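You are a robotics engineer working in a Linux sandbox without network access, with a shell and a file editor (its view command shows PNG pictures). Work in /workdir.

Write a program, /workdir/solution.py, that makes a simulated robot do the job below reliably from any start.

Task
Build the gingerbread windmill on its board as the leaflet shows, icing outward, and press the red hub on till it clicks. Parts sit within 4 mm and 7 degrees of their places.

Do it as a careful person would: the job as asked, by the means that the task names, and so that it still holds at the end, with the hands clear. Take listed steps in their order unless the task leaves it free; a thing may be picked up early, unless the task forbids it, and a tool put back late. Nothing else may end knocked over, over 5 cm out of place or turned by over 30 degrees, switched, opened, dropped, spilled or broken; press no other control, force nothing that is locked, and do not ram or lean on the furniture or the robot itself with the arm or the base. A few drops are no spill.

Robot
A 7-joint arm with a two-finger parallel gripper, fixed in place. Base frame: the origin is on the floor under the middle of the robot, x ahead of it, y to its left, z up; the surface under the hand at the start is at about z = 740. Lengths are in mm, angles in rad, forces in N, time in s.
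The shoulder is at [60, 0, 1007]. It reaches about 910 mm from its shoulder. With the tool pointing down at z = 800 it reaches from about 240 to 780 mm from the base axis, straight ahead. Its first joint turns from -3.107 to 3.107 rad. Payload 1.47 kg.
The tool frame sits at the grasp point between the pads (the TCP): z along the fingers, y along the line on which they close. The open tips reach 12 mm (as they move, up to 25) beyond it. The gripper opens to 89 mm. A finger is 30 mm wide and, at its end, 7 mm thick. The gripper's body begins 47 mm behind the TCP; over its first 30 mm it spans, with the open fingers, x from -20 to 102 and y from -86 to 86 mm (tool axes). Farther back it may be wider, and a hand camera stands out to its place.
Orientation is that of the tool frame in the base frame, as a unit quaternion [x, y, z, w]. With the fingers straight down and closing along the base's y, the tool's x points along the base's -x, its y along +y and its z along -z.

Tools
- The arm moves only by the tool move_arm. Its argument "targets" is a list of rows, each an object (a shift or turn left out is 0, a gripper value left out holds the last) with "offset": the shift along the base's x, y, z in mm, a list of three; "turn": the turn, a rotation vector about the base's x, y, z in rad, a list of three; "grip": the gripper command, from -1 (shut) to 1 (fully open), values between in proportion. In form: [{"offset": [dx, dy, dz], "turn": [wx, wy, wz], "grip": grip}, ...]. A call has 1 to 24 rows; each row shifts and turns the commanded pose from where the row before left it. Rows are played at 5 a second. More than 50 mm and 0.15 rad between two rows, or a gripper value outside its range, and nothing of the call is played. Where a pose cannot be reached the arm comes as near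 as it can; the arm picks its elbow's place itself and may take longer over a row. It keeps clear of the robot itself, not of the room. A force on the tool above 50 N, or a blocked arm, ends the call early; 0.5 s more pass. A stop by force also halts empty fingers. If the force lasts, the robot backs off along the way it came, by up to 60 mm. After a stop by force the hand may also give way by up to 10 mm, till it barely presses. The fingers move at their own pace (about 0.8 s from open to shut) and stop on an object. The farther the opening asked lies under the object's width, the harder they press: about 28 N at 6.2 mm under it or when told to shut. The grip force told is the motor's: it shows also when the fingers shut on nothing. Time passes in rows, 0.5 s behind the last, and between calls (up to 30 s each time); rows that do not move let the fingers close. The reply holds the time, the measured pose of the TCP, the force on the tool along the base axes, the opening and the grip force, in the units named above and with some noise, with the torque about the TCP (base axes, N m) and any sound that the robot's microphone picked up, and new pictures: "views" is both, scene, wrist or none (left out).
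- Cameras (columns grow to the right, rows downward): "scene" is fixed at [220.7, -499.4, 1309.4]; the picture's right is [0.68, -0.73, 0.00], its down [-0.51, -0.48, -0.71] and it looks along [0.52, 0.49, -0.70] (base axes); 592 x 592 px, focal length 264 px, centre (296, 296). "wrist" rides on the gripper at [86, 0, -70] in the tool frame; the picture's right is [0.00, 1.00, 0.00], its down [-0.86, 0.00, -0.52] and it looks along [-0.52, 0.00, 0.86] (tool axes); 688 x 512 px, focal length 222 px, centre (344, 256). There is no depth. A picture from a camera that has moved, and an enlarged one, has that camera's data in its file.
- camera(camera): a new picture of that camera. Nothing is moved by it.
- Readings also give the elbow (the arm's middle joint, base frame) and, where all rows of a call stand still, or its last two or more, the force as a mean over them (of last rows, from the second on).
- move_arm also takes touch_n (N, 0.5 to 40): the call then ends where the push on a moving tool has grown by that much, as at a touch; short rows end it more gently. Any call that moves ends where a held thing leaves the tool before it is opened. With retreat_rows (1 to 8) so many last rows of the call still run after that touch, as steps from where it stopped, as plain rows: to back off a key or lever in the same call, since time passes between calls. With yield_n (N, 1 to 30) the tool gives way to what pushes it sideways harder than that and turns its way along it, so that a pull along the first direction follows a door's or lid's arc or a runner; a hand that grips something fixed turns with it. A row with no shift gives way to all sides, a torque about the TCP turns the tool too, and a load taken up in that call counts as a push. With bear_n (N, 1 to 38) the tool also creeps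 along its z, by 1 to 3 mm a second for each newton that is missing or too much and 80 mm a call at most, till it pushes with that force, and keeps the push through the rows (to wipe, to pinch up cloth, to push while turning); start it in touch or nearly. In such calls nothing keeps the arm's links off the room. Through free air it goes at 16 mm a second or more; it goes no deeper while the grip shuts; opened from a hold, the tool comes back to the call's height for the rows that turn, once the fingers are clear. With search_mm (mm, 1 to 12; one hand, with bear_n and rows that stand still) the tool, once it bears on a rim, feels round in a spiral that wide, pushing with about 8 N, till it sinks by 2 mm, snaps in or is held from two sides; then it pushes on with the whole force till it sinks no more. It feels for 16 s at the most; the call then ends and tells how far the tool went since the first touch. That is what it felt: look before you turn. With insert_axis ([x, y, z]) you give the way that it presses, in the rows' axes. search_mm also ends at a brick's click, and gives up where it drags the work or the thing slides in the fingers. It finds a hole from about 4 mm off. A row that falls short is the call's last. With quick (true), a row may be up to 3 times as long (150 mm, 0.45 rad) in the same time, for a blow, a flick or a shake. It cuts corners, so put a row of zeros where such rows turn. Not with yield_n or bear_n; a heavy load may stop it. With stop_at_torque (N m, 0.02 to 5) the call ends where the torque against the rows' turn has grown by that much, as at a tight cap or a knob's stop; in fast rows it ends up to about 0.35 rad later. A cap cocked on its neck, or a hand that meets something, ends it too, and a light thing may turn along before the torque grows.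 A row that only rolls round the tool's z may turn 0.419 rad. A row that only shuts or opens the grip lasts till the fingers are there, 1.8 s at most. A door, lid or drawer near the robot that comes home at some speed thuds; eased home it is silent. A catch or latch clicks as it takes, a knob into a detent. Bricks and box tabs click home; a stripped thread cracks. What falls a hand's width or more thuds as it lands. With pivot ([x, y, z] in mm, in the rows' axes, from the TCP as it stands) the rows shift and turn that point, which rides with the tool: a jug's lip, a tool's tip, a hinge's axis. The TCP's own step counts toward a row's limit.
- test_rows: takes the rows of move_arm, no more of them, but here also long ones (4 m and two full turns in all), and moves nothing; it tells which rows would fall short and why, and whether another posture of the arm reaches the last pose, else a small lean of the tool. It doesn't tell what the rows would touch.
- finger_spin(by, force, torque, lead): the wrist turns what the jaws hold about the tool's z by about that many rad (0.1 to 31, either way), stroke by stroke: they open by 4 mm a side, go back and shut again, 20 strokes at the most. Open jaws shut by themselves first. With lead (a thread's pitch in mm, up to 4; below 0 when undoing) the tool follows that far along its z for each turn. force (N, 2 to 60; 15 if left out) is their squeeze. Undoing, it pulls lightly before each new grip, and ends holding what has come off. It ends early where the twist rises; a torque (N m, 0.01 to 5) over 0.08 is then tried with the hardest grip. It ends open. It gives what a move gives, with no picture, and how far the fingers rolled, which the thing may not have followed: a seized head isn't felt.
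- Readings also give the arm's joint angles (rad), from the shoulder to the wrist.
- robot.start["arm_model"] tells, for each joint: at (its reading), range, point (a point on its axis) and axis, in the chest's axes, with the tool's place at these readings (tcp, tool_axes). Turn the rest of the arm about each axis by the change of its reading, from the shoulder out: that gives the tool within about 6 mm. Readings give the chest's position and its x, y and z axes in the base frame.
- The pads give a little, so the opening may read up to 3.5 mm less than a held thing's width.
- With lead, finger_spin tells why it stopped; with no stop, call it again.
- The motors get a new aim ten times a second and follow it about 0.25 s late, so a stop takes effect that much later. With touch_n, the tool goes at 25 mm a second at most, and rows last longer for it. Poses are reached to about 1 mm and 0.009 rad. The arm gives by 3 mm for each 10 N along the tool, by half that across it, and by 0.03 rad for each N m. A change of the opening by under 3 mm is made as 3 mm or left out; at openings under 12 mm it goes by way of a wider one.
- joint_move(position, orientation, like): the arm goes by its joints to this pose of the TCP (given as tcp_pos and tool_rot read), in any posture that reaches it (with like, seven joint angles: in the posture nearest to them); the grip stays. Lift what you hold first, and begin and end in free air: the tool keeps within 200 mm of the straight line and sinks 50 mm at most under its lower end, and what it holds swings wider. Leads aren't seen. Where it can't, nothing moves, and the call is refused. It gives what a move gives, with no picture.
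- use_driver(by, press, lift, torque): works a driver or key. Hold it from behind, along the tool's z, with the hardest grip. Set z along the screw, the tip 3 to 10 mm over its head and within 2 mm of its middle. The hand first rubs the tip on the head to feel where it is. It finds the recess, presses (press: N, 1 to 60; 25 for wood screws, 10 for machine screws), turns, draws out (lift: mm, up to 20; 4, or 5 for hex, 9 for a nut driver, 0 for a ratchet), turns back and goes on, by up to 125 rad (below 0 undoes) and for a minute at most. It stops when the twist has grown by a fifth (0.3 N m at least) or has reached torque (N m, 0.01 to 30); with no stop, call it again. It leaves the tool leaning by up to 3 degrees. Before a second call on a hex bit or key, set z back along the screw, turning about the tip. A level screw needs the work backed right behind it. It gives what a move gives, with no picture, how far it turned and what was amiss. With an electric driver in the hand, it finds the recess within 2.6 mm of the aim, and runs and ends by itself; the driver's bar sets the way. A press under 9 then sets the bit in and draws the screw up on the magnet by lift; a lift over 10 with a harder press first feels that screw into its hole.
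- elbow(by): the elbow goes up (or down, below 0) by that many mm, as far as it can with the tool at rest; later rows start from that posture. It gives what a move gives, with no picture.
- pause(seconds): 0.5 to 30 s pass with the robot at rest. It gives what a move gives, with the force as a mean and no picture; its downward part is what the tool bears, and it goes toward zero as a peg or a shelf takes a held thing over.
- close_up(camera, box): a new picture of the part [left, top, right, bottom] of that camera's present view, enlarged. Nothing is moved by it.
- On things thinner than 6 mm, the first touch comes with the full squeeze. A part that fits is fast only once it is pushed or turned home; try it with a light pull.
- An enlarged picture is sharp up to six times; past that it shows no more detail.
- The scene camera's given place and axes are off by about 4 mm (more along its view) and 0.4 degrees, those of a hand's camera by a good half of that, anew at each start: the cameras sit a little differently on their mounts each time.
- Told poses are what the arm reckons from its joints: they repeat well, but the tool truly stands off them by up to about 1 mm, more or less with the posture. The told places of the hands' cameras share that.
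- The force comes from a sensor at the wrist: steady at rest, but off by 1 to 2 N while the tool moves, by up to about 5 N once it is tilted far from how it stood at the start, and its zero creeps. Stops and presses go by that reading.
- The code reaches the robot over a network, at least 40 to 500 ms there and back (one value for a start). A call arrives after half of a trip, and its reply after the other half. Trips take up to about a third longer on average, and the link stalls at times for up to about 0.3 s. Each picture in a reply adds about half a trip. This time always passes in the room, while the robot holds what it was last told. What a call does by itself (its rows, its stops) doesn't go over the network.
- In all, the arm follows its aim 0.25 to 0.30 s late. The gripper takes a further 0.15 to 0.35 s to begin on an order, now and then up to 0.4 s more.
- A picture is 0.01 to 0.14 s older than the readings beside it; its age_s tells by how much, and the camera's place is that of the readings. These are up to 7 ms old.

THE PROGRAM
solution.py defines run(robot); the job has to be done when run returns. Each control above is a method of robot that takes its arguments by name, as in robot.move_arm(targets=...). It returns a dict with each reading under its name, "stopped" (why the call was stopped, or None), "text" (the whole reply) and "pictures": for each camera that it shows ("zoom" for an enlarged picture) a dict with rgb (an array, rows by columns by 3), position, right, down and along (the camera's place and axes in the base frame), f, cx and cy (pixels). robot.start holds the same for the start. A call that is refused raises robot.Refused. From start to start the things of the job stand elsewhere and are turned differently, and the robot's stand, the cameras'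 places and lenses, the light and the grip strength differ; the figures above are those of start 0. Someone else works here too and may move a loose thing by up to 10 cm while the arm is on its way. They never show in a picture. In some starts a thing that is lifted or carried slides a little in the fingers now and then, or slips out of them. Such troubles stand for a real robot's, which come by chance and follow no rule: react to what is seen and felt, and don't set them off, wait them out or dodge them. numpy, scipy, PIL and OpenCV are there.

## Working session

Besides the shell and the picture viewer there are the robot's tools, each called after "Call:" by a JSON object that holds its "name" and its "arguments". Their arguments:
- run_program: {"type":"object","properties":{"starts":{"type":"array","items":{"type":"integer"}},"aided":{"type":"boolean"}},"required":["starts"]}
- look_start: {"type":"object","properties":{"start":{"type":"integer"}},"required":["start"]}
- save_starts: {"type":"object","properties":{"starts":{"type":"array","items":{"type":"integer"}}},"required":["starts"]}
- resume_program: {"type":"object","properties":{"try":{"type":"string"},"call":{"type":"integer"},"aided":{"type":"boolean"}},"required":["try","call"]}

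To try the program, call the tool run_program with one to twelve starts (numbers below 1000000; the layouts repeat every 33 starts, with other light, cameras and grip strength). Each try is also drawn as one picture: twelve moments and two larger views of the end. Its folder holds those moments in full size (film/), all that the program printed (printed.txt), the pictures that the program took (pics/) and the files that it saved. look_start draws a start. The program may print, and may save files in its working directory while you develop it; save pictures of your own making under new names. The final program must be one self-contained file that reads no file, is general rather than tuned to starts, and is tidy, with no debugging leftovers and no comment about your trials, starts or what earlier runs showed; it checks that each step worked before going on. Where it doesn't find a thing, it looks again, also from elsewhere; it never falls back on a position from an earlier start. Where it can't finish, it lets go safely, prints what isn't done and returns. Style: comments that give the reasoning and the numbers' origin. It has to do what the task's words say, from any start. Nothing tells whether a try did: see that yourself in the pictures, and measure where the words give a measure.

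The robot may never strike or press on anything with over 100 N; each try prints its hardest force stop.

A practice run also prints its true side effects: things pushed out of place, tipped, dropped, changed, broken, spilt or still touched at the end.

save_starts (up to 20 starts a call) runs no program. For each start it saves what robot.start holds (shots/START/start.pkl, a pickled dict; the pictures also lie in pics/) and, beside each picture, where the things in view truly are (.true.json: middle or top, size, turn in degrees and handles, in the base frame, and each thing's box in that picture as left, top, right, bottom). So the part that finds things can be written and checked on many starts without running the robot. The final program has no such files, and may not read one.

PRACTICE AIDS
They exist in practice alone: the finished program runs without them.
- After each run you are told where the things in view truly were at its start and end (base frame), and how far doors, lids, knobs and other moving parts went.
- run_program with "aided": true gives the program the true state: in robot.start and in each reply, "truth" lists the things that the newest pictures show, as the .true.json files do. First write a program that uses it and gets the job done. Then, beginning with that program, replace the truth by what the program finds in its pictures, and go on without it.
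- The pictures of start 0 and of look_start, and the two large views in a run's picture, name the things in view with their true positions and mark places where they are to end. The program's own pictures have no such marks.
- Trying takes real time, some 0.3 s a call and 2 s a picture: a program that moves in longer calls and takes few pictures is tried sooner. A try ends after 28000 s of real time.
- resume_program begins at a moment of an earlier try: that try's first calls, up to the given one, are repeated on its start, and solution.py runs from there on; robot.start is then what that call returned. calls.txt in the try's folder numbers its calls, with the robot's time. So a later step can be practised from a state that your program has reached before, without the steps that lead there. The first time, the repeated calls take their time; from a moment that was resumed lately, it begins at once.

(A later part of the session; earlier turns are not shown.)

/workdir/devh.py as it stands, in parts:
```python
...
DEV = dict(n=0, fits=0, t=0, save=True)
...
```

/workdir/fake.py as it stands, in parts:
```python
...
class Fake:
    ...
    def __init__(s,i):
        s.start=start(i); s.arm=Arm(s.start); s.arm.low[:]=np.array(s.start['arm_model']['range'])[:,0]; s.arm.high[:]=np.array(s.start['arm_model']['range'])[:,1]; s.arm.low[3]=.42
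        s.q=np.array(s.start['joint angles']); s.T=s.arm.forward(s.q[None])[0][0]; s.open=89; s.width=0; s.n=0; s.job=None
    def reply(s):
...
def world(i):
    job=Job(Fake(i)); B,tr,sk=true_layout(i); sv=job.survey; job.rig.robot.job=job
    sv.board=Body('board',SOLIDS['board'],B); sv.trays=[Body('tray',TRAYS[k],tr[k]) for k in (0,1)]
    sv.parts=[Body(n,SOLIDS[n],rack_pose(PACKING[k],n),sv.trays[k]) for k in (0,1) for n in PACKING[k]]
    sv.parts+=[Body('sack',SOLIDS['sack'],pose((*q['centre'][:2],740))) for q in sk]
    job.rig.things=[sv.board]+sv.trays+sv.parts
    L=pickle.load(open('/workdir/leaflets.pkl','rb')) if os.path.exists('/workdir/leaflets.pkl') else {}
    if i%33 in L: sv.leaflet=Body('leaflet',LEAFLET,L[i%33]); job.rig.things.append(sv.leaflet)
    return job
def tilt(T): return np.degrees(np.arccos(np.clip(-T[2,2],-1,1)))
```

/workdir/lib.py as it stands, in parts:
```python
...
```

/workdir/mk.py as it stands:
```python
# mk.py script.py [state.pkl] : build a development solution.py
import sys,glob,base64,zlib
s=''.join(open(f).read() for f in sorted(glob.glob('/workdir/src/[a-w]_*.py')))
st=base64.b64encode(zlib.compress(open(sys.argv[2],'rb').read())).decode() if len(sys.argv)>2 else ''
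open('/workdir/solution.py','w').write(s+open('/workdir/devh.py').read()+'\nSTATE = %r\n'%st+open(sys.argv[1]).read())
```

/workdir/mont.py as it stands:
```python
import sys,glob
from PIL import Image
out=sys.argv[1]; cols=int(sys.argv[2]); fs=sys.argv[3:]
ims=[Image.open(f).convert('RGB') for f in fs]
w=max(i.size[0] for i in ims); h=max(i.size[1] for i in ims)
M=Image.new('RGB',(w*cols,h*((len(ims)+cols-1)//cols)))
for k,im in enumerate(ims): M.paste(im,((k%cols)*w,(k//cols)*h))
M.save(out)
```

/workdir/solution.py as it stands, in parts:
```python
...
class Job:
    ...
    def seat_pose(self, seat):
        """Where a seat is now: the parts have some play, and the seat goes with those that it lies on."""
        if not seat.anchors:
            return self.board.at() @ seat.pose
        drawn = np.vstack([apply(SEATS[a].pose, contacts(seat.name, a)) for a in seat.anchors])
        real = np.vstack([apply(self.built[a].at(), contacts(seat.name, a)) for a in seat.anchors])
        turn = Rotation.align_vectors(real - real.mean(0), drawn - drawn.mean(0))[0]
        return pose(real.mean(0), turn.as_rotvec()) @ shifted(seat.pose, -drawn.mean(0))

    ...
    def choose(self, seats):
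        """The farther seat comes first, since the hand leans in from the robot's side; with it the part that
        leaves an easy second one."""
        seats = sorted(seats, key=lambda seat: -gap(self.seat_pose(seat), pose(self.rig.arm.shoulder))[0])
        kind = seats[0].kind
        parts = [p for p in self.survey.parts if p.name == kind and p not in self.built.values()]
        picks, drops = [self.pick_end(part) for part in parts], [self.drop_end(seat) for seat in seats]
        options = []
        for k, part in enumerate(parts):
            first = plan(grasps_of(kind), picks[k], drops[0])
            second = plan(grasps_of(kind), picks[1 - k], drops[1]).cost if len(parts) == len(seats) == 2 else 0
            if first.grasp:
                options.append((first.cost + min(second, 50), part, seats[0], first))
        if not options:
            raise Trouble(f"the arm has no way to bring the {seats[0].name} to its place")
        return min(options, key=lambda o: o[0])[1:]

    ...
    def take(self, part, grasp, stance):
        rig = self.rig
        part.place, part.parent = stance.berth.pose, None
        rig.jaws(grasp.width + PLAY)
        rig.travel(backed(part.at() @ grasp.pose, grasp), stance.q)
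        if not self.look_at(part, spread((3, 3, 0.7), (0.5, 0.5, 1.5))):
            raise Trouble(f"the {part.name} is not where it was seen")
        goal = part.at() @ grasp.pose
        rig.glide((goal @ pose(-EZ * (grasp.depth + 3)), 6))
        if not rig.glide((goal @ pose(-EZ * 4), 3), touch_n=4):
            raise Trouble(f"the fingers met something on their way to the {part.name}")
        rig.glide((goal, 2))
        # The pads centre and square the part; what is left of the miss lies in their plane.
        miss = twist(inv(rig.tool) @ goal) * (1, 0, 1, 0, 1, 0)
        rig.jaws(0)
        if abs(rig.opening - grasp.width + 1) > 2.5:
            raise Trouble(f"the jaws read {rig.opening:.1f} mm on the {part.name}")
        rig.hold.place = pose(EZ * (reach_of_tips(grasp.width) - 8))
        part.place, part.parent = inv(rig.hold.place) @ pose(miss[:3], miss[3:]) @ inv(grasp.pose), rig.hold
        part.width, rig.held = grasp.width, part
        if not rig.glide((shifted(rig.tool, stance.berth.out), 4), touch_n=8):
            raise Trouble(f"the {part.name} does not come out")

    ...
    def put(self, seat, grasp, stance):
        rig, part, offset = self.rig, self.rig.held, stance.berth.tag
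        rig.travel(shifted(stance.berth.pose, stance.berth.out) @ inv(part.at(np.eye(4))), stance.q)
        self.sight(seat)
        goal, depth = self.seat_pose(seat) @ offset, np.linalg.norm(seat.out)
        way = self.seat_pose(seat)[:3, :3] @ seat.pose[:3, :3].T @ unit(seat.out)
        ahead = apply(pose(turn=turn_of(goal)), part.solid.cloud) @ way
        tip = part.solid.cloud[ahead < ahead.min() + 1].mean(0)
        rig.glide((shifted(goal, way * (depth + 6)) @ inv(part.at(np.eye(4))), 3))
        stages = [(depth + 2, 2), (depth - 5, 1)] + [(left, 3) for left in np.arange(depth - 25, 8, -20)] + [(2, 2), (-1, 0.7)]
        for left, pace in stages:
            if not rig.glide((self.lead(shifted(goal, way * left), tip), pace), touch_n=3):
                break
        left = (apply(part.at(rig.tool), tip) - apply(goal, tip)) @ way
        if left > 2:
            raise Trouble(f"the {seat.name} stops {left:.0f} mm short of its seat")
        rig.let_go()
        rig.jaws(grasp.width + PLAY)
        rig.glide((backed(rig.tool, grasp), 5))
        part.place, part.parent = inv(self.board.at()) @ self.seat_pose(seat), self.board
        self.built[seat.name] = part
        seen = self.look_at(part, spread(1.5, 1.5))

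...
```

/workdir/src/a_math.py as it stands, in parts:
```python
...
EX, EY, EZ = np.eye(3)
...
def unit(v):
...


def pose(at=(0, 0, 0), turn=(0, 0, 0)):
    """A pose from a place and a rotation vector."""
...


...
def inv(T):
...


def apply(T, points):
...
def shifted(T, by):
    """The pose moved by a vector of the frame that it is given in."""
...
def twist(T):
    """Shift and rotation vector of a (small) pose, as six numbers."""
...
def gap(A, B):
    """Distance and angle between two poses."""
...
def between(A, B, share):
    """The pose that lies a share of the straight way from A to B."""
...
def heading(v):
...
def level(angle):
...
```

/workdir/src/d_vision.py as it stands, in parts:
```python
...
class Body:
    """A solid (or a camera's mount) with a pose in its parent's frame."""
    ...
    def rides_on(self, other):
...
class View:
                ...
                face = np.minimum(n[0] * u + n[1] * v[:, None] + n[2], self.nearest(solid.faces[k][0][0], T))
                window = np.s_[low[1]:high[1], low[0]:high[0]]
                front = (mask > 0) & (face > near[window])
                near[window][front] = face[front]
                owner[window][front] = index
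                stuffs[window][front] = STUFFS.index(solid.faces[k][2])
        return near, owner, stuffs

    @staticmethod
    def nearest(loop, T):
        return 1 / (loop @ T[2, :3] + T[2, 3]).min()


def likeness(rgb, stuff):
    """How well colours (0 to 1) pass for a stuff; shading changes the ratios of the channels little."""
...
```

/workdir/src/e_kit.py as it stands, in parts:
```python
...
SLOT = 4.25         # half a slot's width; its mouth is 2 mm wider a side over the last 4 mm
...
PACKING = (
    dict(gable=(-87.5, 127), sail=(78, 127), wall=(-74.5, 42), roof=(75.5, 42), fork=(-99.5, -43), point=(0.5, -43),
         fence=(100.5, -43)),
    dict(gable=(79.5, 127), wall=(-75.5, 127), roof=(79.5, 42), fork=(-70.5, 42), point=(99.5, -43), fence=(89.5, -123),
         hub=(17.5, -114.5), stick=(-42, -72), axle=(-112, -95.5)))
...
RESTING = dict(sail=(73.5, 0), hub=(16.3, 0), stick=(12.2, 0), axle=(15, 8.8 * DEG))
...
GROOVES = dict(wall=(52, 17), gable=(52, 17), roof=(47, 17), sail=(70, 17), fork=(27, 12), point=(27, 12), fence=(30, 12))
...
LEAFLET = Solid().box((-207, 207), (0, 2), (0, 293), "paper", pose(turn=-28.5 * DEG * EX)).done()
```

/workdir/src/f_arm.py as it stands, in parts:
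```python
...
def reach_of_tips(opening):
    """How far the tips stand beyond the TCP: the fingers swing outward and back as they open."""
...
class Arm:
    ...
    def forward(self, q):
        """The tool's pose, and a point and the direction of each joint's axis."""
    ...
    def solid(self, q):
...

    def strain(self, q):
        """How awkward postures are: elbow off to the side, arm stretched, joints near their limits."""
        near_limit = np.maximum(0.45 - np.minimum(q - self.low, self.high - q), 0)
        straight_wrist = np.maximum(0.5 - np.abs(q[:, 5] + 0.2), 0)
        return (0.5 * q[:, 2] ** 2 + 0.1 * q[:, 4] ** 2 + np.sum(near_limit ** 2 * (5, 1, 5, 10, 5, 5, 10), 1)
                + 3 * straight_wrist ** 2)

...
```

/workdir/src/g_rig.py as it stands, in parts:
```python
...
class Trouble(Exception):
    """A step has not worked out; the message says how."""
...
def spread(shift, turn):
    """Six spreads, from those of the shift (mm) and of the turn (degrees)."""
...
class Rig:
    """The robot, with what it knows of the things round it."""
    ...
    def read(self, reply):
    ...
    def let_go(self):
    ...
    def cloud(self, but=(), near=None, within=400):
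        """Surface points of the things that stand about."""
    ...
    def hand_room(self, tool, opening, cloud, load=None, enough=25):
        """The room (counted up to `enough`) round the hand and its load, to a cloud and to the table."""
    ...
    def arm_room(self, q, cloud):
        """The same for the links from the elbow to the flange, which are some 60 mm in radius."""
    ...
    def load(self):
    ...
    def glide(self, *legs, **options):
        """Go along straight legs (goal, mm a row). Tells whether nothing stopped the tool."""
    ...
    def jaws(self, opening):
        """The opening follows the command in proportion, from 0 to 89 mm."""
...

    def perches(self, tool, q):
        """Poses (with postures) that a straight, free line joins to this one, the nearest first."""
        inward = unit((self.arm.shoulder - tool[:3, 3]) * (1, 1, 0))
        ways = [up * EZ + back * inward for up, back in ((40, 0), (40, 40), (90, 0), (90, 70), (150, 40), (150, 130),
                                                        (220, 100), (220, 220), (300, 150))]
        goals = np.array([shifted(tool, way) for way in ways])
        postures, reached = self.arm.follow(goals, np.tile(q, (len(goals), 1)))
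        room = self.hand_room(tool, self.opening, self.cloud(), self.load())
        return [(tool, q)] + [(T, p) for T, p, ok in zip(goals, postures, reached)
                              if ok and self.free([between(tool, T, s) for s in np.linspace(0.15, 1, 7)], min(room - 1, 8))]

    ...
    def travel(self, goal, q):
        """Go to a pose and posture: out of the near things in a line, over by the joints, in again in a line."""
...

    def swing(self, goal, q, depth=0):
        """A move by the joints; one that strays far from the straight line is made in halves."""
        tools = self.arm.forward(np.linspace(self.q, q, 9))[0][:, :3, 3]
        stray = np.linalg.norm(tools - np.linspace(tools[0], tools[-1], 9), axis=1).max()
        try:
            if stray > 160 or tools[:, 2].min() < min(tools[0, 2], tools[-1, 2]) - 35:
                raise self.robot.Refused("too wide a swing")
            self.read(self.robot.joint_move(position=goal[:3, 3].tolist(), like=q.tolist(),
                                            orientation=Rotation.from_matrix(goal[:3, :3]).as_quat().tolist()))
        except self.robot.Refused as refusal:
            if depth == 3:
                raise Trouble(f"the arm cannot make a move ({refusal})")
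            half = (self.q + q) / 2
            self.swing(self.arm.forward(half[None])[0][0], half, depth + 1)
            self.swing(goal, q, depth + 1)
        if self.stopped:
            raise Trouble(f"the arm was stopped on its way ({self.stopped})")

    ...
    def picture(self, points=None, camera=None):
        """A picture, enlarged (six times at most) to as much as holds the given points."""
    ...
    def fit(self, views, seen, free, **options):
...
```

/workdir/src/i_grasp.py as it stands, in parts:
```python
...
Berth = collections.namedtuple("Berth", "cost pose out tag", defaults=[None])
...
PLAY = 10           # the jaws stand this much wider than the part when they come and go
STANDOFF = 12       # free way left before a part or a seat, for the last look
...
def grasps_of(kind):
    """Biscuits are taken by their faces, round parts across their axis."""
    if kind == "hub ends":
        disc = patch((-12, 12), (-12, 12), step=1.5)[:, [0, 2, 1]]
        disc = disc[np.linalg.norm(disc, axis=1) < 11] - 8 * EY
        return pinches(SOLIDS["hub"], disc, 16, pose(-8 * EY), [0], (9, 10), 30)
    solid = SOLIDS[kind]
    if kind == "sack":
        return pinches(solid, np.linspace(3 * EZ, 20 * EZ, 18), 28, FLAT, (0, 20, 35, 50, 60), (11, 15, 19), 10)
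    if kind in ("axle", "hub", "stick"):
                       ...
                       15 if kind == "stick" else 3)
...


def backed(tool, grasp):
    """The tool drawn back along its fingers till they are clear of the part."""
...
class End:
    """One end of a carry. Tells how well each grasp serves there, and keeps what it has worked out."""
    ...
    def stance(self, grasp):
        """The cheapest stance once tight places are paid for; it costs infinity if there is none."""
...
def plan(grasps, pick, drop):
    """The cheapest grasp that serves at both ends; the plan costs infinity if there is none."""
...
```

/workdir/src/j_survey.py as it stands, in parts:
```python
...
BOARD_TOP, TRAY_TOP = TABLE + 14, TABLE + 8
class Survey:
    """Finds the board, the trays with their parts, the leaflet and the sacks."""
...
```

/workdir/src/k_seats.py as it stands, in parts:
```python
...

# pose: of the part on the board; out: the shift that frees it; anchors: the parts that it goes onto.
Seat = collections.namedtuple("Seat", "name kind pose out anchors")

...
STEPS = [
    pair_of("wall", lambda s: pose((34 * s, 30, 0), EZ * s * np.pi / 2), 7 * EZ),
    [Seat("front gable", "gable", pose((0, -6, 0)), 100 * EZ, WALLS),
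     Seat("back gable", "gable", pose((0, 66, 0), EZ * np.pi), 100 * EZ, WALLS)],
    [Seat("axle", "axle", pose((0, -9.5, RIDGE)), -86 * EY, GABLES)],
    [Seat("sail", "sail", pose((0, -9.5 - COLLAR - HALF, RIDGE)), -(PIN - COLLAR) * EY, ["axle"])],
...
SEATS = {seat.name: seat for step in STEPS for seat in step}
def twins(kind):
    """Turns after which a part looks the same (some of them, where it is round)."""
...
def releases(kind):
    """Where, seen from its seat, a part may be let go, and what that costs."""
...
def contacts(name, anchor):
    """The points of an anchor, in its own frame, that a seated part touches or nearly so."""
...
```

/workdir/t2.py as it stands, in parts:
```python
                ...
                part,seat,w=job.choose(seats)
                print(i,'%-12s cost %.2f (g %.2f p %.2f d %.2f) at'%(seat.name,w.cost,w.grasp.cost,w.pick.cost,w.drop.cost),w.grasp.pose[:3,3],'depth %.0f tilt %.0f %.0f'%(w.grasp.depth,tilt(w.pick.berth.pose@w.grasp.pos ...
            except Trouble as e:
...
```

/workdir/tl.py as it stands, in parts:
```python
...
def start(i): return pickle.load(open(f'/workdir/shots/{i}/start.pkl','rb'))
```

```bash
cd /workdir && python3 - <<'EOF'
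s=open('src/k_seats.py').read()
s=s.replace('''# pose: of the part on the board; out: the shift that frees it; anchors: the parts that it goes onto.
Seat = collections.namedtuple("Seat", "name kind pose out anchors")''','''# pose: of the part on the board (or on a tray); out: the shift that frees it; anchors: the parts that it goes onto.
Seat = collections.namedtuple("Seat", "name kind pose out anchors tray", defaults=[None])''')
open('src/k_seats.py','w').write(s)
EOF
cat > src/l_job.py <<'EOF'

# ------------------------------------------------------------------- the job

class Job:
    def __init__(self, robot):
        self.rig = Rig(robot)
        self.survey = Survey(self.rig)
        self.built = {}         # the part in each filled seat

    @property
    def board(self):
        return self.survey.board

    def seat_pose(self, seat):
        """Where a seat is now: the parts have some play, and the seat goes with those that it lies on."""
        if not seat.anchors:
            return (seat.tray or self.board).at() @ seat.pose
        drawn = np.vstack([apply(SEATS[a].pose, contacts(seat.name, a)) for a in seat.anchors])
        real = np.vstack([apply(self.built[a].at(), contacts(seat.name, a)) for a in seat.anchors])
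        turn = Rotation.align_vectors(real - real.mean(0), drawn - drawn.mean(0))[0]
        return pose(real.mean(0), turn.as_rotvec()) @ shifted(seat.pose, -drawn.mean(0))

    def way_out(self, seat):
        return self.seat_pose(seat)[:3, :3] @ seat.pose[:3, :3].T @ unit(seat.out)

    def rests(self, kind):
        """Empty grooves of the trays, in which a part can wait to be taken in another way."""
        for tray, packing in zip(self.survey.trays, PACKING):
            for groove in set(packing) & set(GROOVES):
                spot, (half, height) = pose((*packing[groove], 0)), GROOVES[groove]
                if all(gap(part.at(self.rig.tool), tray.at() @ spot)[0] > 80 for part in self.survey.parts):
                    for way in (0, np.pi):
                        if kind == "hub":       # it lies on the edges of the two rails
                            place = pose(EZ * (height + np.sqrt(12 ** 2 - SLOT ** 2)), EZ * (way + np.pi / 2)) @ pose(8 * EY)
                            yield Seat("rack", kind, spot @ place, 3 * EZ, [], tray)
                        elif kind in GROOVES and GROOVES[kind][1] >= height and (kind != "sail" or half == 70):
                            yield Seat("rack", kind, spot @ pose(EZ * RESTING.get(kind, (0,))[0], EZ * way), height * EZ, [], tray)

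    # Choosing what to do

    def pick_end(self, part, at=None):
        at = part.at() if at is None else at
        turns = twins(part.name) if part.name in ("hub", "stick", "sack") else [np.eye(4)]
        return End(self.rig, [Berth(0, at @ turn, 30 * EZ) for turn in turns], [part])

    def drop_end(self, seat, part=None):
        at, out = self.seat_pose(seat), self.way_out(seat) * (np.linalg.norm(seat.out) + STANDOFF)
        offsets = [(0, twin) for twin in twins(seat.kind)] if seat.tray else releases(seat.kind)
        return End(self.rig, [Berth(cost, at @ offset, out, offset) for cost, offset in offsets], [part])

    def by_way_of_a_rest(self, part, pick, drop):
        """The first carry of two, with the cost of both."""
        first_grasps, options = grasps_of("hub ends" if part.name == "hub" else part.name), []
        middle = (pick.berths[0].pose + drop.berths[0].pose) / 2
        for rest in sorted(self.rests(part.name), key=lambda r: np.linalg.norm((self.seat_pose(r) - middle)[:3, 3])):
            second = plan(grasps_of(part.name), self.pick_end(part, self.seat_pose(rest)), drop)
            first = plan(first_grasps, pick, self.drop_end(rest, part)) if second.grasp else second
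            options.append((first.cost + second.cost, part, rest, first))
            if options[-1][0] < 2.5:
                break
        return min(options, key=lambda o: o[0], default=(np.inf,))

    def choose(self, seats):
        """The farther seat comes first, since the hand leans in from the robot's side; with it the part that
        leaves an easy second one."""
        seats = sorted(seats, key=lambda seat: -gap(self.seat_pose(seat), pose(self.rig.arm.shoulder))[0])
        kind = seats[0].kind
        parts = [p for p in self.survey.parts if p.name == kind and p not in self.built.values()]
        picks, drops = [self.pick_end(part) for part in parts], [self.drop_end(seat) for seat in seats]
        options = []
        for k, part in enumerate(parts):
            # The posts of the hub's cradle leave only its two ends to the fingers.
            if kind != "hub" or abs(part.at()[2, 3] - TRAY_TOP - RESTING["hub"][0]) > 2:
                first = plan(grasps_of(kind), picks[k], drops[0])
                second = plan(grasps_of(kind), picks[1 - k], drops[1]).cost if len(parts) == len(seats) == 2 else 0
                options.append((first.cost + min(second, 50), part, seats[0], first))
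        if not any(np.isfinite(option[0]) for option in options):
            options = [self.by_way_of_a_rest(part, pick, drops[0]) for part, pick in zip(parts, picks)]
        best = min(options, key=lambda o: o[0], default=(np.inf,))
        if not np.isfinite(best[0]):
            raise Trouble(f"the arm has no way to bring the {seats[0].name} to its place")
        return best[1:]

    # Taking a part

    def aim_at(self, part):
        """Fit a part, and the tray with the others on it, from above the grasp. Tells whether it was there."""
        rig, base = self.rig, part.parent
        view = rig.picture(apply(part.at(), part.solid.cloud) + np.random.default_rng(0).uniform(-50, 50, part.solid.cloud.shape))
        if base is None:
            return rig.fit([view], [part], {part: spread((4, 4, 0.7), (0.3, 0.3, 2))}).support[part] > 0.45
        free = {base: spread((2, 2, 1), (0.1, 0.1, 0.4)), part: spread((0.7, 0.4, 0.2), (0.2, 0.1, 0.4))}
        return rig.fit([view], [t for t in rig.things if t.rides_on(base)], free).support[part] > 0.45

    def take(self, part, grasp, stance):
        rig = self.rig
        part.place = part.place @ inv(part.at()) @ stance.berth.pose
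        rig.jaws(grasp.width + PLAY)
        rig.travel(backed(part.at() @ grasp.pose, grasp), stance.q)
        if not self.aim_at(part):
            raise Trouble(f"the {part.name} is not where it was seen")
        goal = part.at() @ grasp.pose
        rig.glide((goal @ pose(-EZ * (grasp.depth + 3)), 6))
        if not rig.glide((goal @ pose(-EZ * 4), 3), touch_n=4):
            raise Trouble(f"the fingers met something on their way to the {part.name}")
        rig.glide((goal, 2))
        # The pads centre and square the part; what is left of the miss lies in their plane.
        miss = twist(inv(rig.tool) @ goal) * (1, 0, 1, 0, 1, 0)
        rig.jaws(0)
        if abs(rig.opening - grasp.width + 1) > 2.5:
            raise Trouble(f"the jaws read {rig.opening:.1f} mm on the {part.name}")
        rig.hold.place = pose(EZ * (reach_of_tips(grasp.width) - 8))
        part.place, part.parent = inv(rig.hold.place) @ pose(miss[:3], miss[3:]) @ inv(grasp.pose), rig.hold
        part.width, rig.held = grasp.width, part
        if not rig.glide((shifted(rig.tool, stance.berth.out), 4), touch_n=8):
            raise Trouble(f"the {part.name} does not come out")

    # Setting it down

    def observe(self, seat, part, free):
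        """Each camera shows the part and its seat in one picture, so the arm's own errors drop out."""
        rig, base = self.rig, seat.tray or self.board
        both = np.vstack([apply(at, part.solid.corners) for at in (part.at(rig.tool), self.seat_pose(seat))])
        area = np.vstack([both + way for way in np.r_[np.eye(3), -np.eye(3)] * 35])
        views = [rig.picture(area), rig.picture(area, rig.scene)]
        free = {**free, base: spread((1.2, 1.2, 0.7), (0.1, 0.1, 0.3)), rig.scene: spread(1, 0.1)}
        free.update({self.built[a]: spread((0.6, 0.6, 0.2), 0.4) for a in seat.anchors})
        return rig.fit(views, [part] + [t for t in rig.things if t.rides_on(base) and t is not part], free)

    def advance(self, goal, way, start, touch):
        """Bring the held part along a way to a goal, from `start` mm before it. Tells how far it falls short."""
        rig, part = self.rig, self.rig.held
        ahead = part.solid.cloud @ goal[:3, :3].T @ way
        tip = part.solid.cloud[ahead < ahead.min() + 1].mean(0)
        # The arm leaves small turns undone, so each stage steers the part's leading end and not the tool.
        for left in np.r_[np.linspace(start, 2, 2 + int(start / 20)), -1]:
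            miss = apply(goal, tip) + way * left - apply(part.at(rig.tool), tip)
            if not rig.glide((shifted(rig.tool, miss), 1.5 if left > 0 else 0.7), touch_n=touch):
                break
        return (apply(part.at(rig.tool), tip) - apply(goal, tip)) @ way

    def put(self, seat, grasp, stance):
        rig, part, offset = self.rig, self.rig.held, stance.berth.tag
        rig.travel(shifted(stance.berth.pose, stance.berth.out) @ inv(part.at(np.eye(4))), stance.q)
        self.observe(seat, part, {rig.hold: spread((2, 0.3, 2), (0.5, 1.5, 0.5))})
        goal, way, depth = self.seat_pose(seat) @ offset, self.way_out(seat), np.linalg.norm(seat.out)
        rig.glide((shifted(goal, way * (depth + 6)) @ inv(part.at(np.eye(4))), 3))
        left = self.advance(goal, way, depth + 2, 3)
        if left > 2:
            raise Trouble(f"the {seat.name} stops {left:.0f} mm short of its seat")
        rig.let_go()
        rig.jaws(grasp.width + PLAY)
        rig.glide((backed(rig.tool, grasp), 5))
        base = seat.tray or self.board
        part.place, part.parent = inv(base.at()) @ self.seat_pose(seat), base
        if not seat.tray:
            self.built[seat.name] = part
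        self.observe(seat, part, {part: spread(1, 1)})

    def build(self, steps=STEPS):
        for step in steps:
            while seats := [seat for seat in step if seat.name not in self.built]:
                part, seat, way = self.choose(seats)
                self.take(part, way.grasp, way.pick)
                self.put(seat, way.grasp, way.drop)
EOF
python3 - <<'EOF'
s=open('/workdir/fake.py').read()
s=s.replace("    if i%33 in L: sv.leaflet=Body('leaflet',LEAFLET,L[i%33]); job.rig.things.append(sv.leaflet)","""    d=(B[:3,3]-job.rig.arm.shoulder)*(1,1,0); h=heading(d)
    sv.leaflet=Body('leaflet',LEAFLET,L[i%33] if i%33 in L and i%33!=19 else pose(B[:3,3]+level(h)*230-6*EZ,EZ*(h-np.pi/2))); job.rig.things.append(sv.leaflet)""")
open('/workdir/fake.py','w').write(s)
EOF
cat > t4.py <<'EOF'
# whole sequence on the kinematic stand-in
from fake import *
Job.aim_at=lambda s,p:True
class FF:
    support=collections.defaultdict(lambda:1.0)
Job.observe=lambda s,*a,**k:FF
V='-v' in sys.argv
for i in (map(int,[a for a in sys.argv[1:] if a!='-v'])):
    job=world(i); rig=job.rig; t0=time.time(); out=[]
    for step in STEPS:
        while seats:=[s for s in step if s.name not in job.built]:
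            t=time.time(); seat=None
            try:
                part,seat,w=job.choose(seats)
                if V: print(i,'%-12s cost %.2f (g %.2f p %.2f d %.2f) at'%(seat.name,w.cost,w.grasp.cost,w.pick.cost,w.drop.cost),w.grasp.pose[:3,3],'depth %.0f tilt %.0f %.0f'%(w.grasp.depth,tilt(w.pick.berth.pose@w.grasp.pose),tilt(w.drop.berth.pose@w.grasp.pose)),'%.1fs'%(time.time()-t))
                if w.cost>2.5 or (seat.tray and seat.kind!='hub'): out.append('%s %s %.1f'%(seat.kind,seat.name[:4],w.cost))
                rig.robot.width=w.grasp.width
                job.take(part,w.grasp,w.pick); job.put(seat,w.grasp,w.drop)
            except Trouble as e:
                out.append('!! %s: %s [%s]'%(seat and seat.name,e,[f.name for f in traceback.extract_tb(sys.exc_info()[2])][1]))
                if seat is None or seat.tray: seat=max(seats,key=lambda s:gap(job.seat_pose(s),pose(rig.arm.shoulder))[0]); part=[p for p in job.survey.parts if p.name==seat.kind and p not in job.built.values()][0]
                rig.held=None; part.place,part.parent=seat.pose,job.board; job.built[seat.name]=part
                rig.robot.q=np.array(start(i)['joint angles']); rig.robot.T=rig.arm.forward(rig.robot.q[None])[0][0]; rig.read(rig.robot.reply())
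    print(i,'%.0fs'%(time.time()-t0),rig.robot.n,'calls;','; '.join(out),flush=True)
EOF
python3 t4.py 0 -v
```

```text
0 right wall   cost 0.00 (g 0.00 p 0.00 d 0.00) at [ 0.  0. 93.] depth 32 tilt 0 0 0.5s
0 left wall    cost 0.01 (g 0.00 p 0.00 d 0.01) at [ 0.  0. 93.] depth 32 tilt 0 0 0.0s
0 front gable  cost 0.12 (g 0.11 p 0.01 d 0.01) at [  7.13   0.   142.53] depth 32 tilt 15 15 0.5s
0 back gable   cost 0.18 (g 0.06 p 0.00 d 0.12) at [  0.   0. 143.] depth 32 tilt 0 0 0.0s
0 axle         cost 3.42 (g 0.35 p 3.05 d 0.02) at [ -0.   -24.22  16.41] depth 20 tilt 19 10 5.4s
0 sail         cost 0.28 (g 0.27 p 0.00 d 0.01) at [28.21  0.   49.28] depth 35 tilt 15 15 0.6s
0 rack         cost 0.39 (g 0.00 p 0.39 d 0.00) at [ 0.  -8.  26.5] depth 10 tilt 0 0 3.1s
0 hub          cost 0.67 (g 0.35 p 0.20 d 0.12) at [ -0.   -20.92  14.96] depth 20 tilt 10 10 3.0s
0 right roof   cost 0.11 (g 0.00 p 0.00 d 0.11) at [ 0.  0. 67.] depth 32 tilt 0 41 0.4s
0 left roof    cost 0.44 (g 0.06 p 0.00 d 0.38) at [ 0.  0. 73.] depth 26 tilt 0 30 0.8s
0 stick        cost 0.53 (g 0.02 p 0.00 d 0.51) at [ 0.   0.  21.5] depth 8 tilt 0 0 2.0s
0 right fork   cost 0.20 (g 0.20 p 0.00 d 0.00) at [ 0.  0. 65.] depth 32 tilt 0 0 0.2s
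0 left fork    cost 0.22 (g 0.20 p 0.00 d 0.02) at [ 0.  0. 65.] depth 32 tilt 0 0 0.0s
0 right point  cost 1.47 (g 0.94 p 0.00 d 0.53) at [ 0.  0. 96.] depth 21 tilt 0 0 5.8s
0 left point   cost 1.49 (g 0.94 p 0.00 d 0.56) at [ 0.  0. 96.] depth 21 tilt 0 0 2.7s
0 right fence  cost 0.41 (g 0.31 p 0.09 d 0.01) at [-1.44  0.   44.01] depth 26 tilt 15 15 0.7s
0 left fence   cost 0.42 (g 0.31 p 0.10 d 0.01) at [ 1.44  0.   44.01] depth 26 tilt 15 15 0.3s
0 right sack   cost 0.96 (g 0.40 p 0.01 d 0.56) at [ 1.66  0.   33.79] depth 31 tilt 20 20 5.0s
0 left sack    cost 0.96 (g 0.40 p 0.00 d 0.56) at [ 1.66  0.   33.79] depth 31 tilt 20 20 2.5s
0 41s 298 calls; axle axle 3.4; !! sail: there is no free way for the arm [put]; !! right fork: there is no free way for the arm [put]; !! left fork: there is no free way for the arm [put]; !! right fence: there is no free way for the arm [put]; !! left fence: there is no free way for the arm [put]; !! right sack: there is no free way for the arm [put]; !! left sack: there is no free way for the arm [put]
```

```bash
cd /workdir && cat > t6.py <<'EOF'
import sys; sys.argv=['x']
from t4 import *
ot=Rig.travel
def tr(s,goal,q):
    try: ot(s,goal,q)
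    except Trouble:
        cloud=s.cloud()[::3]; A,B=s.perches(s.tool,s.q),s.perches(goal,q)
        print('FAIL',s.held and s.held.name,len(A),len(B),'rooms',s.hand_room(s.tool,s.opening,cloud,s.load()),s.hand_room(goal,s.opening,cloud,s.load()))
        print([ (T[:3,3]-s.tool[:3,3]).round().tolist() for T,_ in A]); print([ (T[:3,3]-goal[:3,3]).round().tolist() for T,_ in B])
        qq=np.linspace(A[-1][1],B[-1][1],12); print(qq[0],qq[-1],s.arm_room(qq,cloud),np.array([s.hand_room(T,s.opening,cloud,s.load(),26) for T in s.arm.forward(qq)[0]]))
        raise SystemExit
Rig.travel=tr
job=world(0); rig=job.rig
for step in STEPS[:7]:
    for seat in step:
        part=[p for p in job.survey.parts if p.name==seat.kind and p not in job.built.values()][0]
        part.place,part.parent=seat.pose,job.board; job.built[seat.name]=part
rig.robot.width=7
job.build(STEPS[7:8])
EOF
python3 t6.py
```

```text
FAIL fork 10 3 rooms 14.000000000000007 8.093386622447829
[[0.0, 0.0, 0.0], [0.0, 0.0, 40.0], [-21.0, -34.0, 40.0], [0.0, 0.0, 90.0], [-37.0, -59.0, 90.0], [-21.0, -34.0, 150.0], [-69.0, -110.0, 150.0], [-53.0, -85.0, 220.0], [-117.0, -186.0, 220.0], [-80.0, -127.0, 300.0]]
[[0.0, 0.0, 0.0], [0.0, 0.0, 40.0], [0.0, 0.0, 90.0]]
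[ 1.01 -0.01 -0.    1.55  0.    1.61 -0.56] [ 0.41 -0.26 -0.    2.43 -0.    0.97 -1.18] 277.80001456293485 [26.   26.   26.   26.   26.   26.   26.   26.   26.   26.   26.   13.84]
```

```bash
cd /workdir && python3 - <<'EOF'
s=open('src/g_rig.py').read()
i=s.index('    def perches(self'); j=s.index('    def swing(self')
s=s[:i]+'''    def perches(self, tool, q, cloud):
        """A chain of poses (with postures) that leads up and away from the things, by free straight steps."""
        def room(T):
            return self.hand_room(T, self.opening, cloud, self.load(), 40)

        chain = [(tool, q)]
        while len(chain) < 8:
            tool, q = chain[-1]
            inward, margin = unit((self.arm.shoulder - tool[:3, 3]) * (1, 1, 0)), min(room(tool) - 1, 8)
            ways = unit([EZ, EZ + inward, EZ - inward, EZ + np.cross(EZ, inward), EZ - np.cross(EZ, inward),
                         inward + EZ / 4, EZ + 0.4 * inward, EZ - 0.4 * inward, -tool[:3, 2]])
            goals = np.array([shifted(tool, way * 45) for way in ways])
            postures, reached = self.arm.follow(goals, np.tile(q, (len(goals), 1)))
            reached &= np.abs(postures - q).max(1) < 0.7
            worth = np.array([room(T) for T in goals]) + 25 * ways[:, 2] - 10 * self.arm.strain(postures)
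            for k in np.argsort(-worth):
                if reached[k] and all(room(between(tool, goals[k], share)) >= margin for share in (0.2, 0.45, 0.7, 1)):
                    chain.append((goals[k], postures[k]))
                    break
            else:
                break
        return chain

    def swing_is_free(self, a, b, cloud):
        """Joints that turn evenly from a to b must keep 25 mm all round; the model is good to 6 mm."""
        q = np.linspace(a, b, 2 + int(np.abs(b - a).max() / 0.05))
        tools = self.arm.forward(q)[0]
        return all(self.hand_room(T, self.opening, cloud, self.load(), 30) > 25
                   for T in tools[np.argsort(tools[:, 2, 3])]) and self.arm_room(q, cloud) > 25

    def travel(self, goal, q):
        """Go to a pose and posture: out of the near things in lines, over by the joints, in again in lines."""
        cloud = self.cloud()[::3]
        starts, ends = self.perches(self.tool, self.q, cloud), self.perches(goal, q, cloud)
        pairs = sorted(itertools.product(range(len(starts)), range(len(ends))), key=sum)
        for detour, (i, j) in itertools.product((False, True), pairs):
            a, b = starts[i][1], ends[j][1]
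            stops = [a, self.arm.drawn_in(a), self.arm.drawn_in(b), b] if detour else [a, b]
            if all(self.swing_is_free(*leg, cloud) for leg in zip(stops, stops[1:])):
                break
        else:
            raise Trouble("there is no free way for the arm")
        clear = self.glide(*[(T, 25) for T, _ in starts[1:i + 1]])
        for stop in stops[1:-1]:
            self.swing(self.arm.forward(stop[None])[0][0], stop)
        self.swing(*ends[j])
        if not (clear and self.glide(*[(T, 25) for T, _ in ends[:j][::-1]])):
            raise Trouble(f"the arm was stopped on its way ({self.stopped})")

'''+s[j:]
s=s.replace('''        clear = self.glide(*[(T, 25) for T, _ in starts[1:i + 1]])
''','''        self.follow(starts[1:i + 1])
''').replace('''        if not (clear and self.glide(*[(T, 25) for T, _ in ends[:j][::-1]])):
''','''        self.follow(ends[:j][::-1])

    def follow(self, perches):
        if not self.glide(*[(tool, 25) for tool, _ in perches]):
''')
open('src/g_rig.py','w').write(s)
s=open('src/f_arm.py').read()
s=s.replace('''    def strain(self''','''    @staticmethod
    def drawn_in(q):
        """A posture with the same bearing and roll in which the hand hangs high, 450 mm from the shoulder."""
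        return np.array([q[0] + 0.5 * q[2], -0.15, 0, 1.65, 0, 1.55, q[6]])

    def strain(self''')
open('src/f_arm.py','w').write(s)
EOF
python3 -c "
from fake import *
j=world(0); print(j.rig.arm.forward(j.rig.arm.drawn_in(np.zeros(7))[None])[0][0])"
(python3 t4.py 0 2 4 6 8 10 > /tmp/o1 &  python3 t4.py 1 3 5 7 9 11 > /tmp/o2; wait; cat /tmp/o1 /tmp/o2)
```

```text
[[   1.      0.      0.09  502.36]
 [   0.     -1.      0.      0.13]
 [   0.09    0.     -1.   1167.05]
 [   0.      0.      0.      1.  ]]
0 43s 359 calls; axle axle 3.4
2 76s 323 calls; !! None: the arm has no way to bring the right point to its place [choose]; !! None: the arm has no way to bring the right fence to its place [choose]
4 49s 361 calls; 
6 49s 344 calls; sack righ 2.8; !! right sack: there is no free way for the arm [put]; sack left 3.0; !! left sack: there is no free way for the arm [put]
8 59s 337 calls; !! None: the arm has no way to bring the front gable to its place [choose]
    FALLS SHORT [ 0.77  0.02  0.25  3.07  1.67 -0.62  3.05]
    FALLS SHORT [ 1.63  0.03 -0.61  3.07  1.67 -0.59  3.05]
10 53s 367 calls; sack left 3.0; sack righ 8.4
1 54s 361 calls; 
3 59s 326 calls; !! None: the arm has no way to bring the left fence to its place [choose]; !! None: the arm has no way to bring the right sack to its place [choose]
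5 52s 362 calls; 
7 46s 362 calls; 
9 52s 361 calls; 
11 41s 360 calls; 
```

```bash
cd /workdir && cat > s3.py <<'EOF'
def script(job):
    job.build(STEPS[:4])
    DEV['all'] = True
    job.build(STEPS[:5])
EOF
python3 mk.py s3.py runs/014_start0/state_129.pkl
```

```text
(no output)
```

Call:
{"name": "resume_program", "arguments": {"try": "014_start0", "call": 129}}

```text
start 0: the program ran to its end; ended at 286 s after 34 calls; force stops 0; side effects: none; picture: runs/015_start0/film.png
truly, at the start (base frame, mm): iced windmill board middle [455.0, 43.0, 750.0], turned 91.0 degrees; gingerbread wall middle [473.0, 494.0, 798.0], turned -90.0 degrees; gingerbread gable middle [557.0, 508.0, 823.0], turned -90.0 degrees; gingerbread roof middle [473.0, 344.0, 785.0], turned -90.0 degrees; forked gingerbread tree middle [387.0, 519.0, 784.0], turned -90.0 degrees; pointed gingerbread tree middle [388.0, 419.0, 794.0], turned -90.0 degrees; gingerbread fence middle [388.0, 319.0, 769.0], turned -90.0 degrees; marzipan sack middle [680.0, 412.0, 759.0], turned -41.0 degrees; gingerbread wall middle [610.0, -320.0, 798.0], turned -114.0 degrees; gingerbread gable middle [546.0, -461.0, 823.0], turned -114.0 degrees; gingerbread roof middle [469.0, -426.0, 785.0], turned -114.0 degrees; forked gingerbread tree middle [530.0, -290.0, 784.0], turned -114.0 degrees; pointed gingerbread tree middle [383.0, -410.0, 794.0], turned -114.0 degrees; gingerbread fence middle [314.0, -367.0, 769.0], turned -114.0 degrees; marzipan sack middle [255.0, 220.0, 759.0], turned -117.0 degrees; gingerbread sail cross middle [558.0, 342.0, 822.0], turned -90.0 degrees
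truly, at the end (base frame, mm): iced windmill board middle [455.0, 43.0, 750.0], turned 91.0 degrees; gingerbread wall middle [425.0, 78.0, 804.0], turned -179.0 degrees; gingerbread gable middle [462.0, 45.0, 829.0], turned 91.0 degrees; gingerbread roof middle [473.0, 344.0, 785.0], turned -90.0 degrees; forked gingerbread tree middle [388.0, 519.0, 784.0], turned -90.0 degrees; pointed gingerbread tree middle [388.0, 419.0, 794.0], turned -90.0 degrees; gingerbread fence middle [388.0, 319.0, 769.0], turned -90.0 degrees; marzipan sack middle [680.0, 412.0, 759.0], turned -41.0 degrees; gingerbread wall middle [426.0, 10.0, 804.0], turned 1.0 degrees; gingerbread gable middle [390.0, 44.0, 829.0], turned -89.0 degrees; gingerbread roof middle [467.0, -426.0, 785.0], turned -114.0 degrees; forked gingerbread tree middle [529.0, -289.0, 784.0], turned -114.0 degrees; pointed gingerbread tree middle [382.0, -409.0, 794.0], turned -114.0 degrees; gingerbread fence middle [313.0, -367.0, 769.0], turned -114.0 degrees; marzipan sack middle [255.0, 220.0, 759.0], turned -117.0 degrees; gingerbread sail cross middle [558.0, 341.0, 822.0], turned -90.0 degrees
== axle at call 130 t 226
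 take axle g 0.35 at [ -0.   -24.22  16.41] depth 20 cost 2.56 tilt 19 q [-0.64  0.07  0.25  2.79  0.55 -0.05  2.62]
  fit1 #135 tray[-0.6 -0.7 -1.4 0.1 0.1 0.3]; axle[0.4 -0.4 -0.1 0.1 -0.0 -0.2] | sup tray 0.70/847 axle 0.65/235 0.4s
   #138 move_arm F [-1.6  2.   3.3] open 34.4 None
   #139 move_arm F [-2.3  0.6  5.7] open 24.1 None
 put axle cost 0.00 tilt 10 q [0.1  0.11 0.   2.12 0.   1.09 0.09]
  fit2 #145 hold[2.1 -0.3 -0.1 -0.2 0.3 -1.2]; board[0.4 -0.1 0.6 0.0 -0.0 0.0]; scene[0.6 -0.1 0.3 0.0 -0.1 -0.0]; gable[2.3 -0.7 0.5 -0.3 -0.7 -0.0]; gable[0.2 0.5 0.1 0.4 -0.1 -0.1] | sup axle 0.87/395 board 0.76/4726 gable 0.81/584 gable 0.81/583 0.7s
  fit3 #157 axle[0.5 -0.4 -0.6 -0.1 0.1 -0.3]; board[-0.4 0.0 -0.3 -0.1 0.0 0.0]; scene[0.9 0.1 0.2 0.0 -0.0 -0.1]; gable[0.6 0.5 -0.0 0.3 -0.3 0.7]; gable[-0.3 0.1 0.2 0.3 -0.1 0.1] | sup axle 0.86/394 board 0.85/2256 gable 0.85/1154 gable 0.90/578 0.6s
== sail at call 158 t 280
 take sail g 0.27 at [28.21  0.   49.28] depth 35 cost 0.00 tilt 15 q [ 0.67  0.61 -0.05  1.45 -0.19  1.24 -0.86]
  fit4 #163 tray[-0.7 -0.0 -0.9 -0.2 0.0 -0.1]; sail[0.5 -0.1 0.0 -0.0 0.0 -0.0] | sup tray 0.69/1151 sail 0.28/1237 0.3s
Traceback (most recent call last):
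  File "solution.py", line 1718, in run
    script(job)
  File "solution.py", line 1725, in script
    job.build(STEPS[:4])
  File "solution.py", line 1619, in build
    self.take(part, way.grasp, way.pick)
  File "solution.py", line 1698, in g
    return f(self, *a, **k)
  File "solution.py", line 1556, in take
    raise Trouble(f"the {part.name} is not where it was seen")
<run_path>.Trouble: the sail is not where it was seen

END call 163 t 285.9
```

```bash
cd /workdir; ls runs | tail -2; cut -c1-250 runs/015*/printed.txt
```

```text
014_start0
015_start0
== axle at call 130 t 226
 take axle g 0.35 at [ -0.   -24.22  16.41] depth 20 cost 2.56 tilt 19 q [-0.64  0.07  0.25  2.79  0.55 -0.05  2.62]
  fit1 #135 tray[-0.6 -0.7 -1.4 0.1 0.1 0.3]; axle[0.4 -0.4 -0.1 0.1 -0.0 -0.2] | sup tray 0.70/847 axle 0.65/235 0.4s
   #138 move_arm F [-1.6  2.   3.3] open 34.4 None
   #139 move_arm F [-2.3  0.6  5.7] open 24.1 None
 put axle cost 0.00 tilt 10 q [0.1  0.11 0.   2.12 0.   1.09 0.09]
  fit2 #145 hold[2.1 -0.3 -0.1 -0.2 0.3 -1.2]; board[0.4 -0.1 0.6 0.0 -0.0 0.0]; scene[0.6 -0.1 0.3 0.0 -0.1 -0.0]; gable[2.3 -0.7 0.5 -0.3 -0.7 -0.0]; gable[0.2 0.5 0.1 0.4 -0.1 -0.1] | sup axle 0.87/395 board 0.76/4726 gable 0.81/584 gable 0.81/583
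  fit3 #157 axle[0.5 -0.4 -0.6 -0.1 0.1 -0.3]; board[-0.4 0.0 -0.3 -0.1 0.0 0.0]; scene[0.9 0.1 0.2 0.0 -0.0 -0.1]; gable[0.6 0.5 -0.0 0.3 -0.3 0.7]; gable[-0.3 0.1 0.2 0.3 -0.1 0.1] | sup axle 0.86/394 board 0.85/2256 gable 0.85/1154 gable 0.90/578 
== sail at call 158 t 280
 take sail g 0.27 at [28.21  0.   49.28] depth 35 cost 0.00 tilt 15 q [ 0.67  0.61 -0.05  1.45 -0.19  1.24 -0.86]
  fit4 #163 tray[-0.7 -0.0 -0.9 -0.2 0.0 -0.1]; sail[0.5 -0.1 0.0 -0.0 0.0 -0.0] | sup tray 0.69/1151 sail 0.28/1237 0.3s
Traceback (most recent call last):
  File "solution.py", line 1718, in run
    script(job)
  File "solution.py", line 1725, in script
    job.build(STEPS[:4])
  File "solution.py", line 1619, in build
    self.take(part, way.grasp, way.pick)
  File "solution.py", line 1698, in g
    return f(self, *a, **k)
  File "solution.py", line 1556, in take
    raise Trouble(f"the {part.name} is not where it was seen")
<run_path>.Trouble: the sail is not where it was seen

END call 163 t 285.9
```

```bash
cd /workdir && python3 mont.py v/a.png 2 runs/015_start0/fit001.jpg runs/015_start0/fit004.jpg
```

```text
(no output)
```

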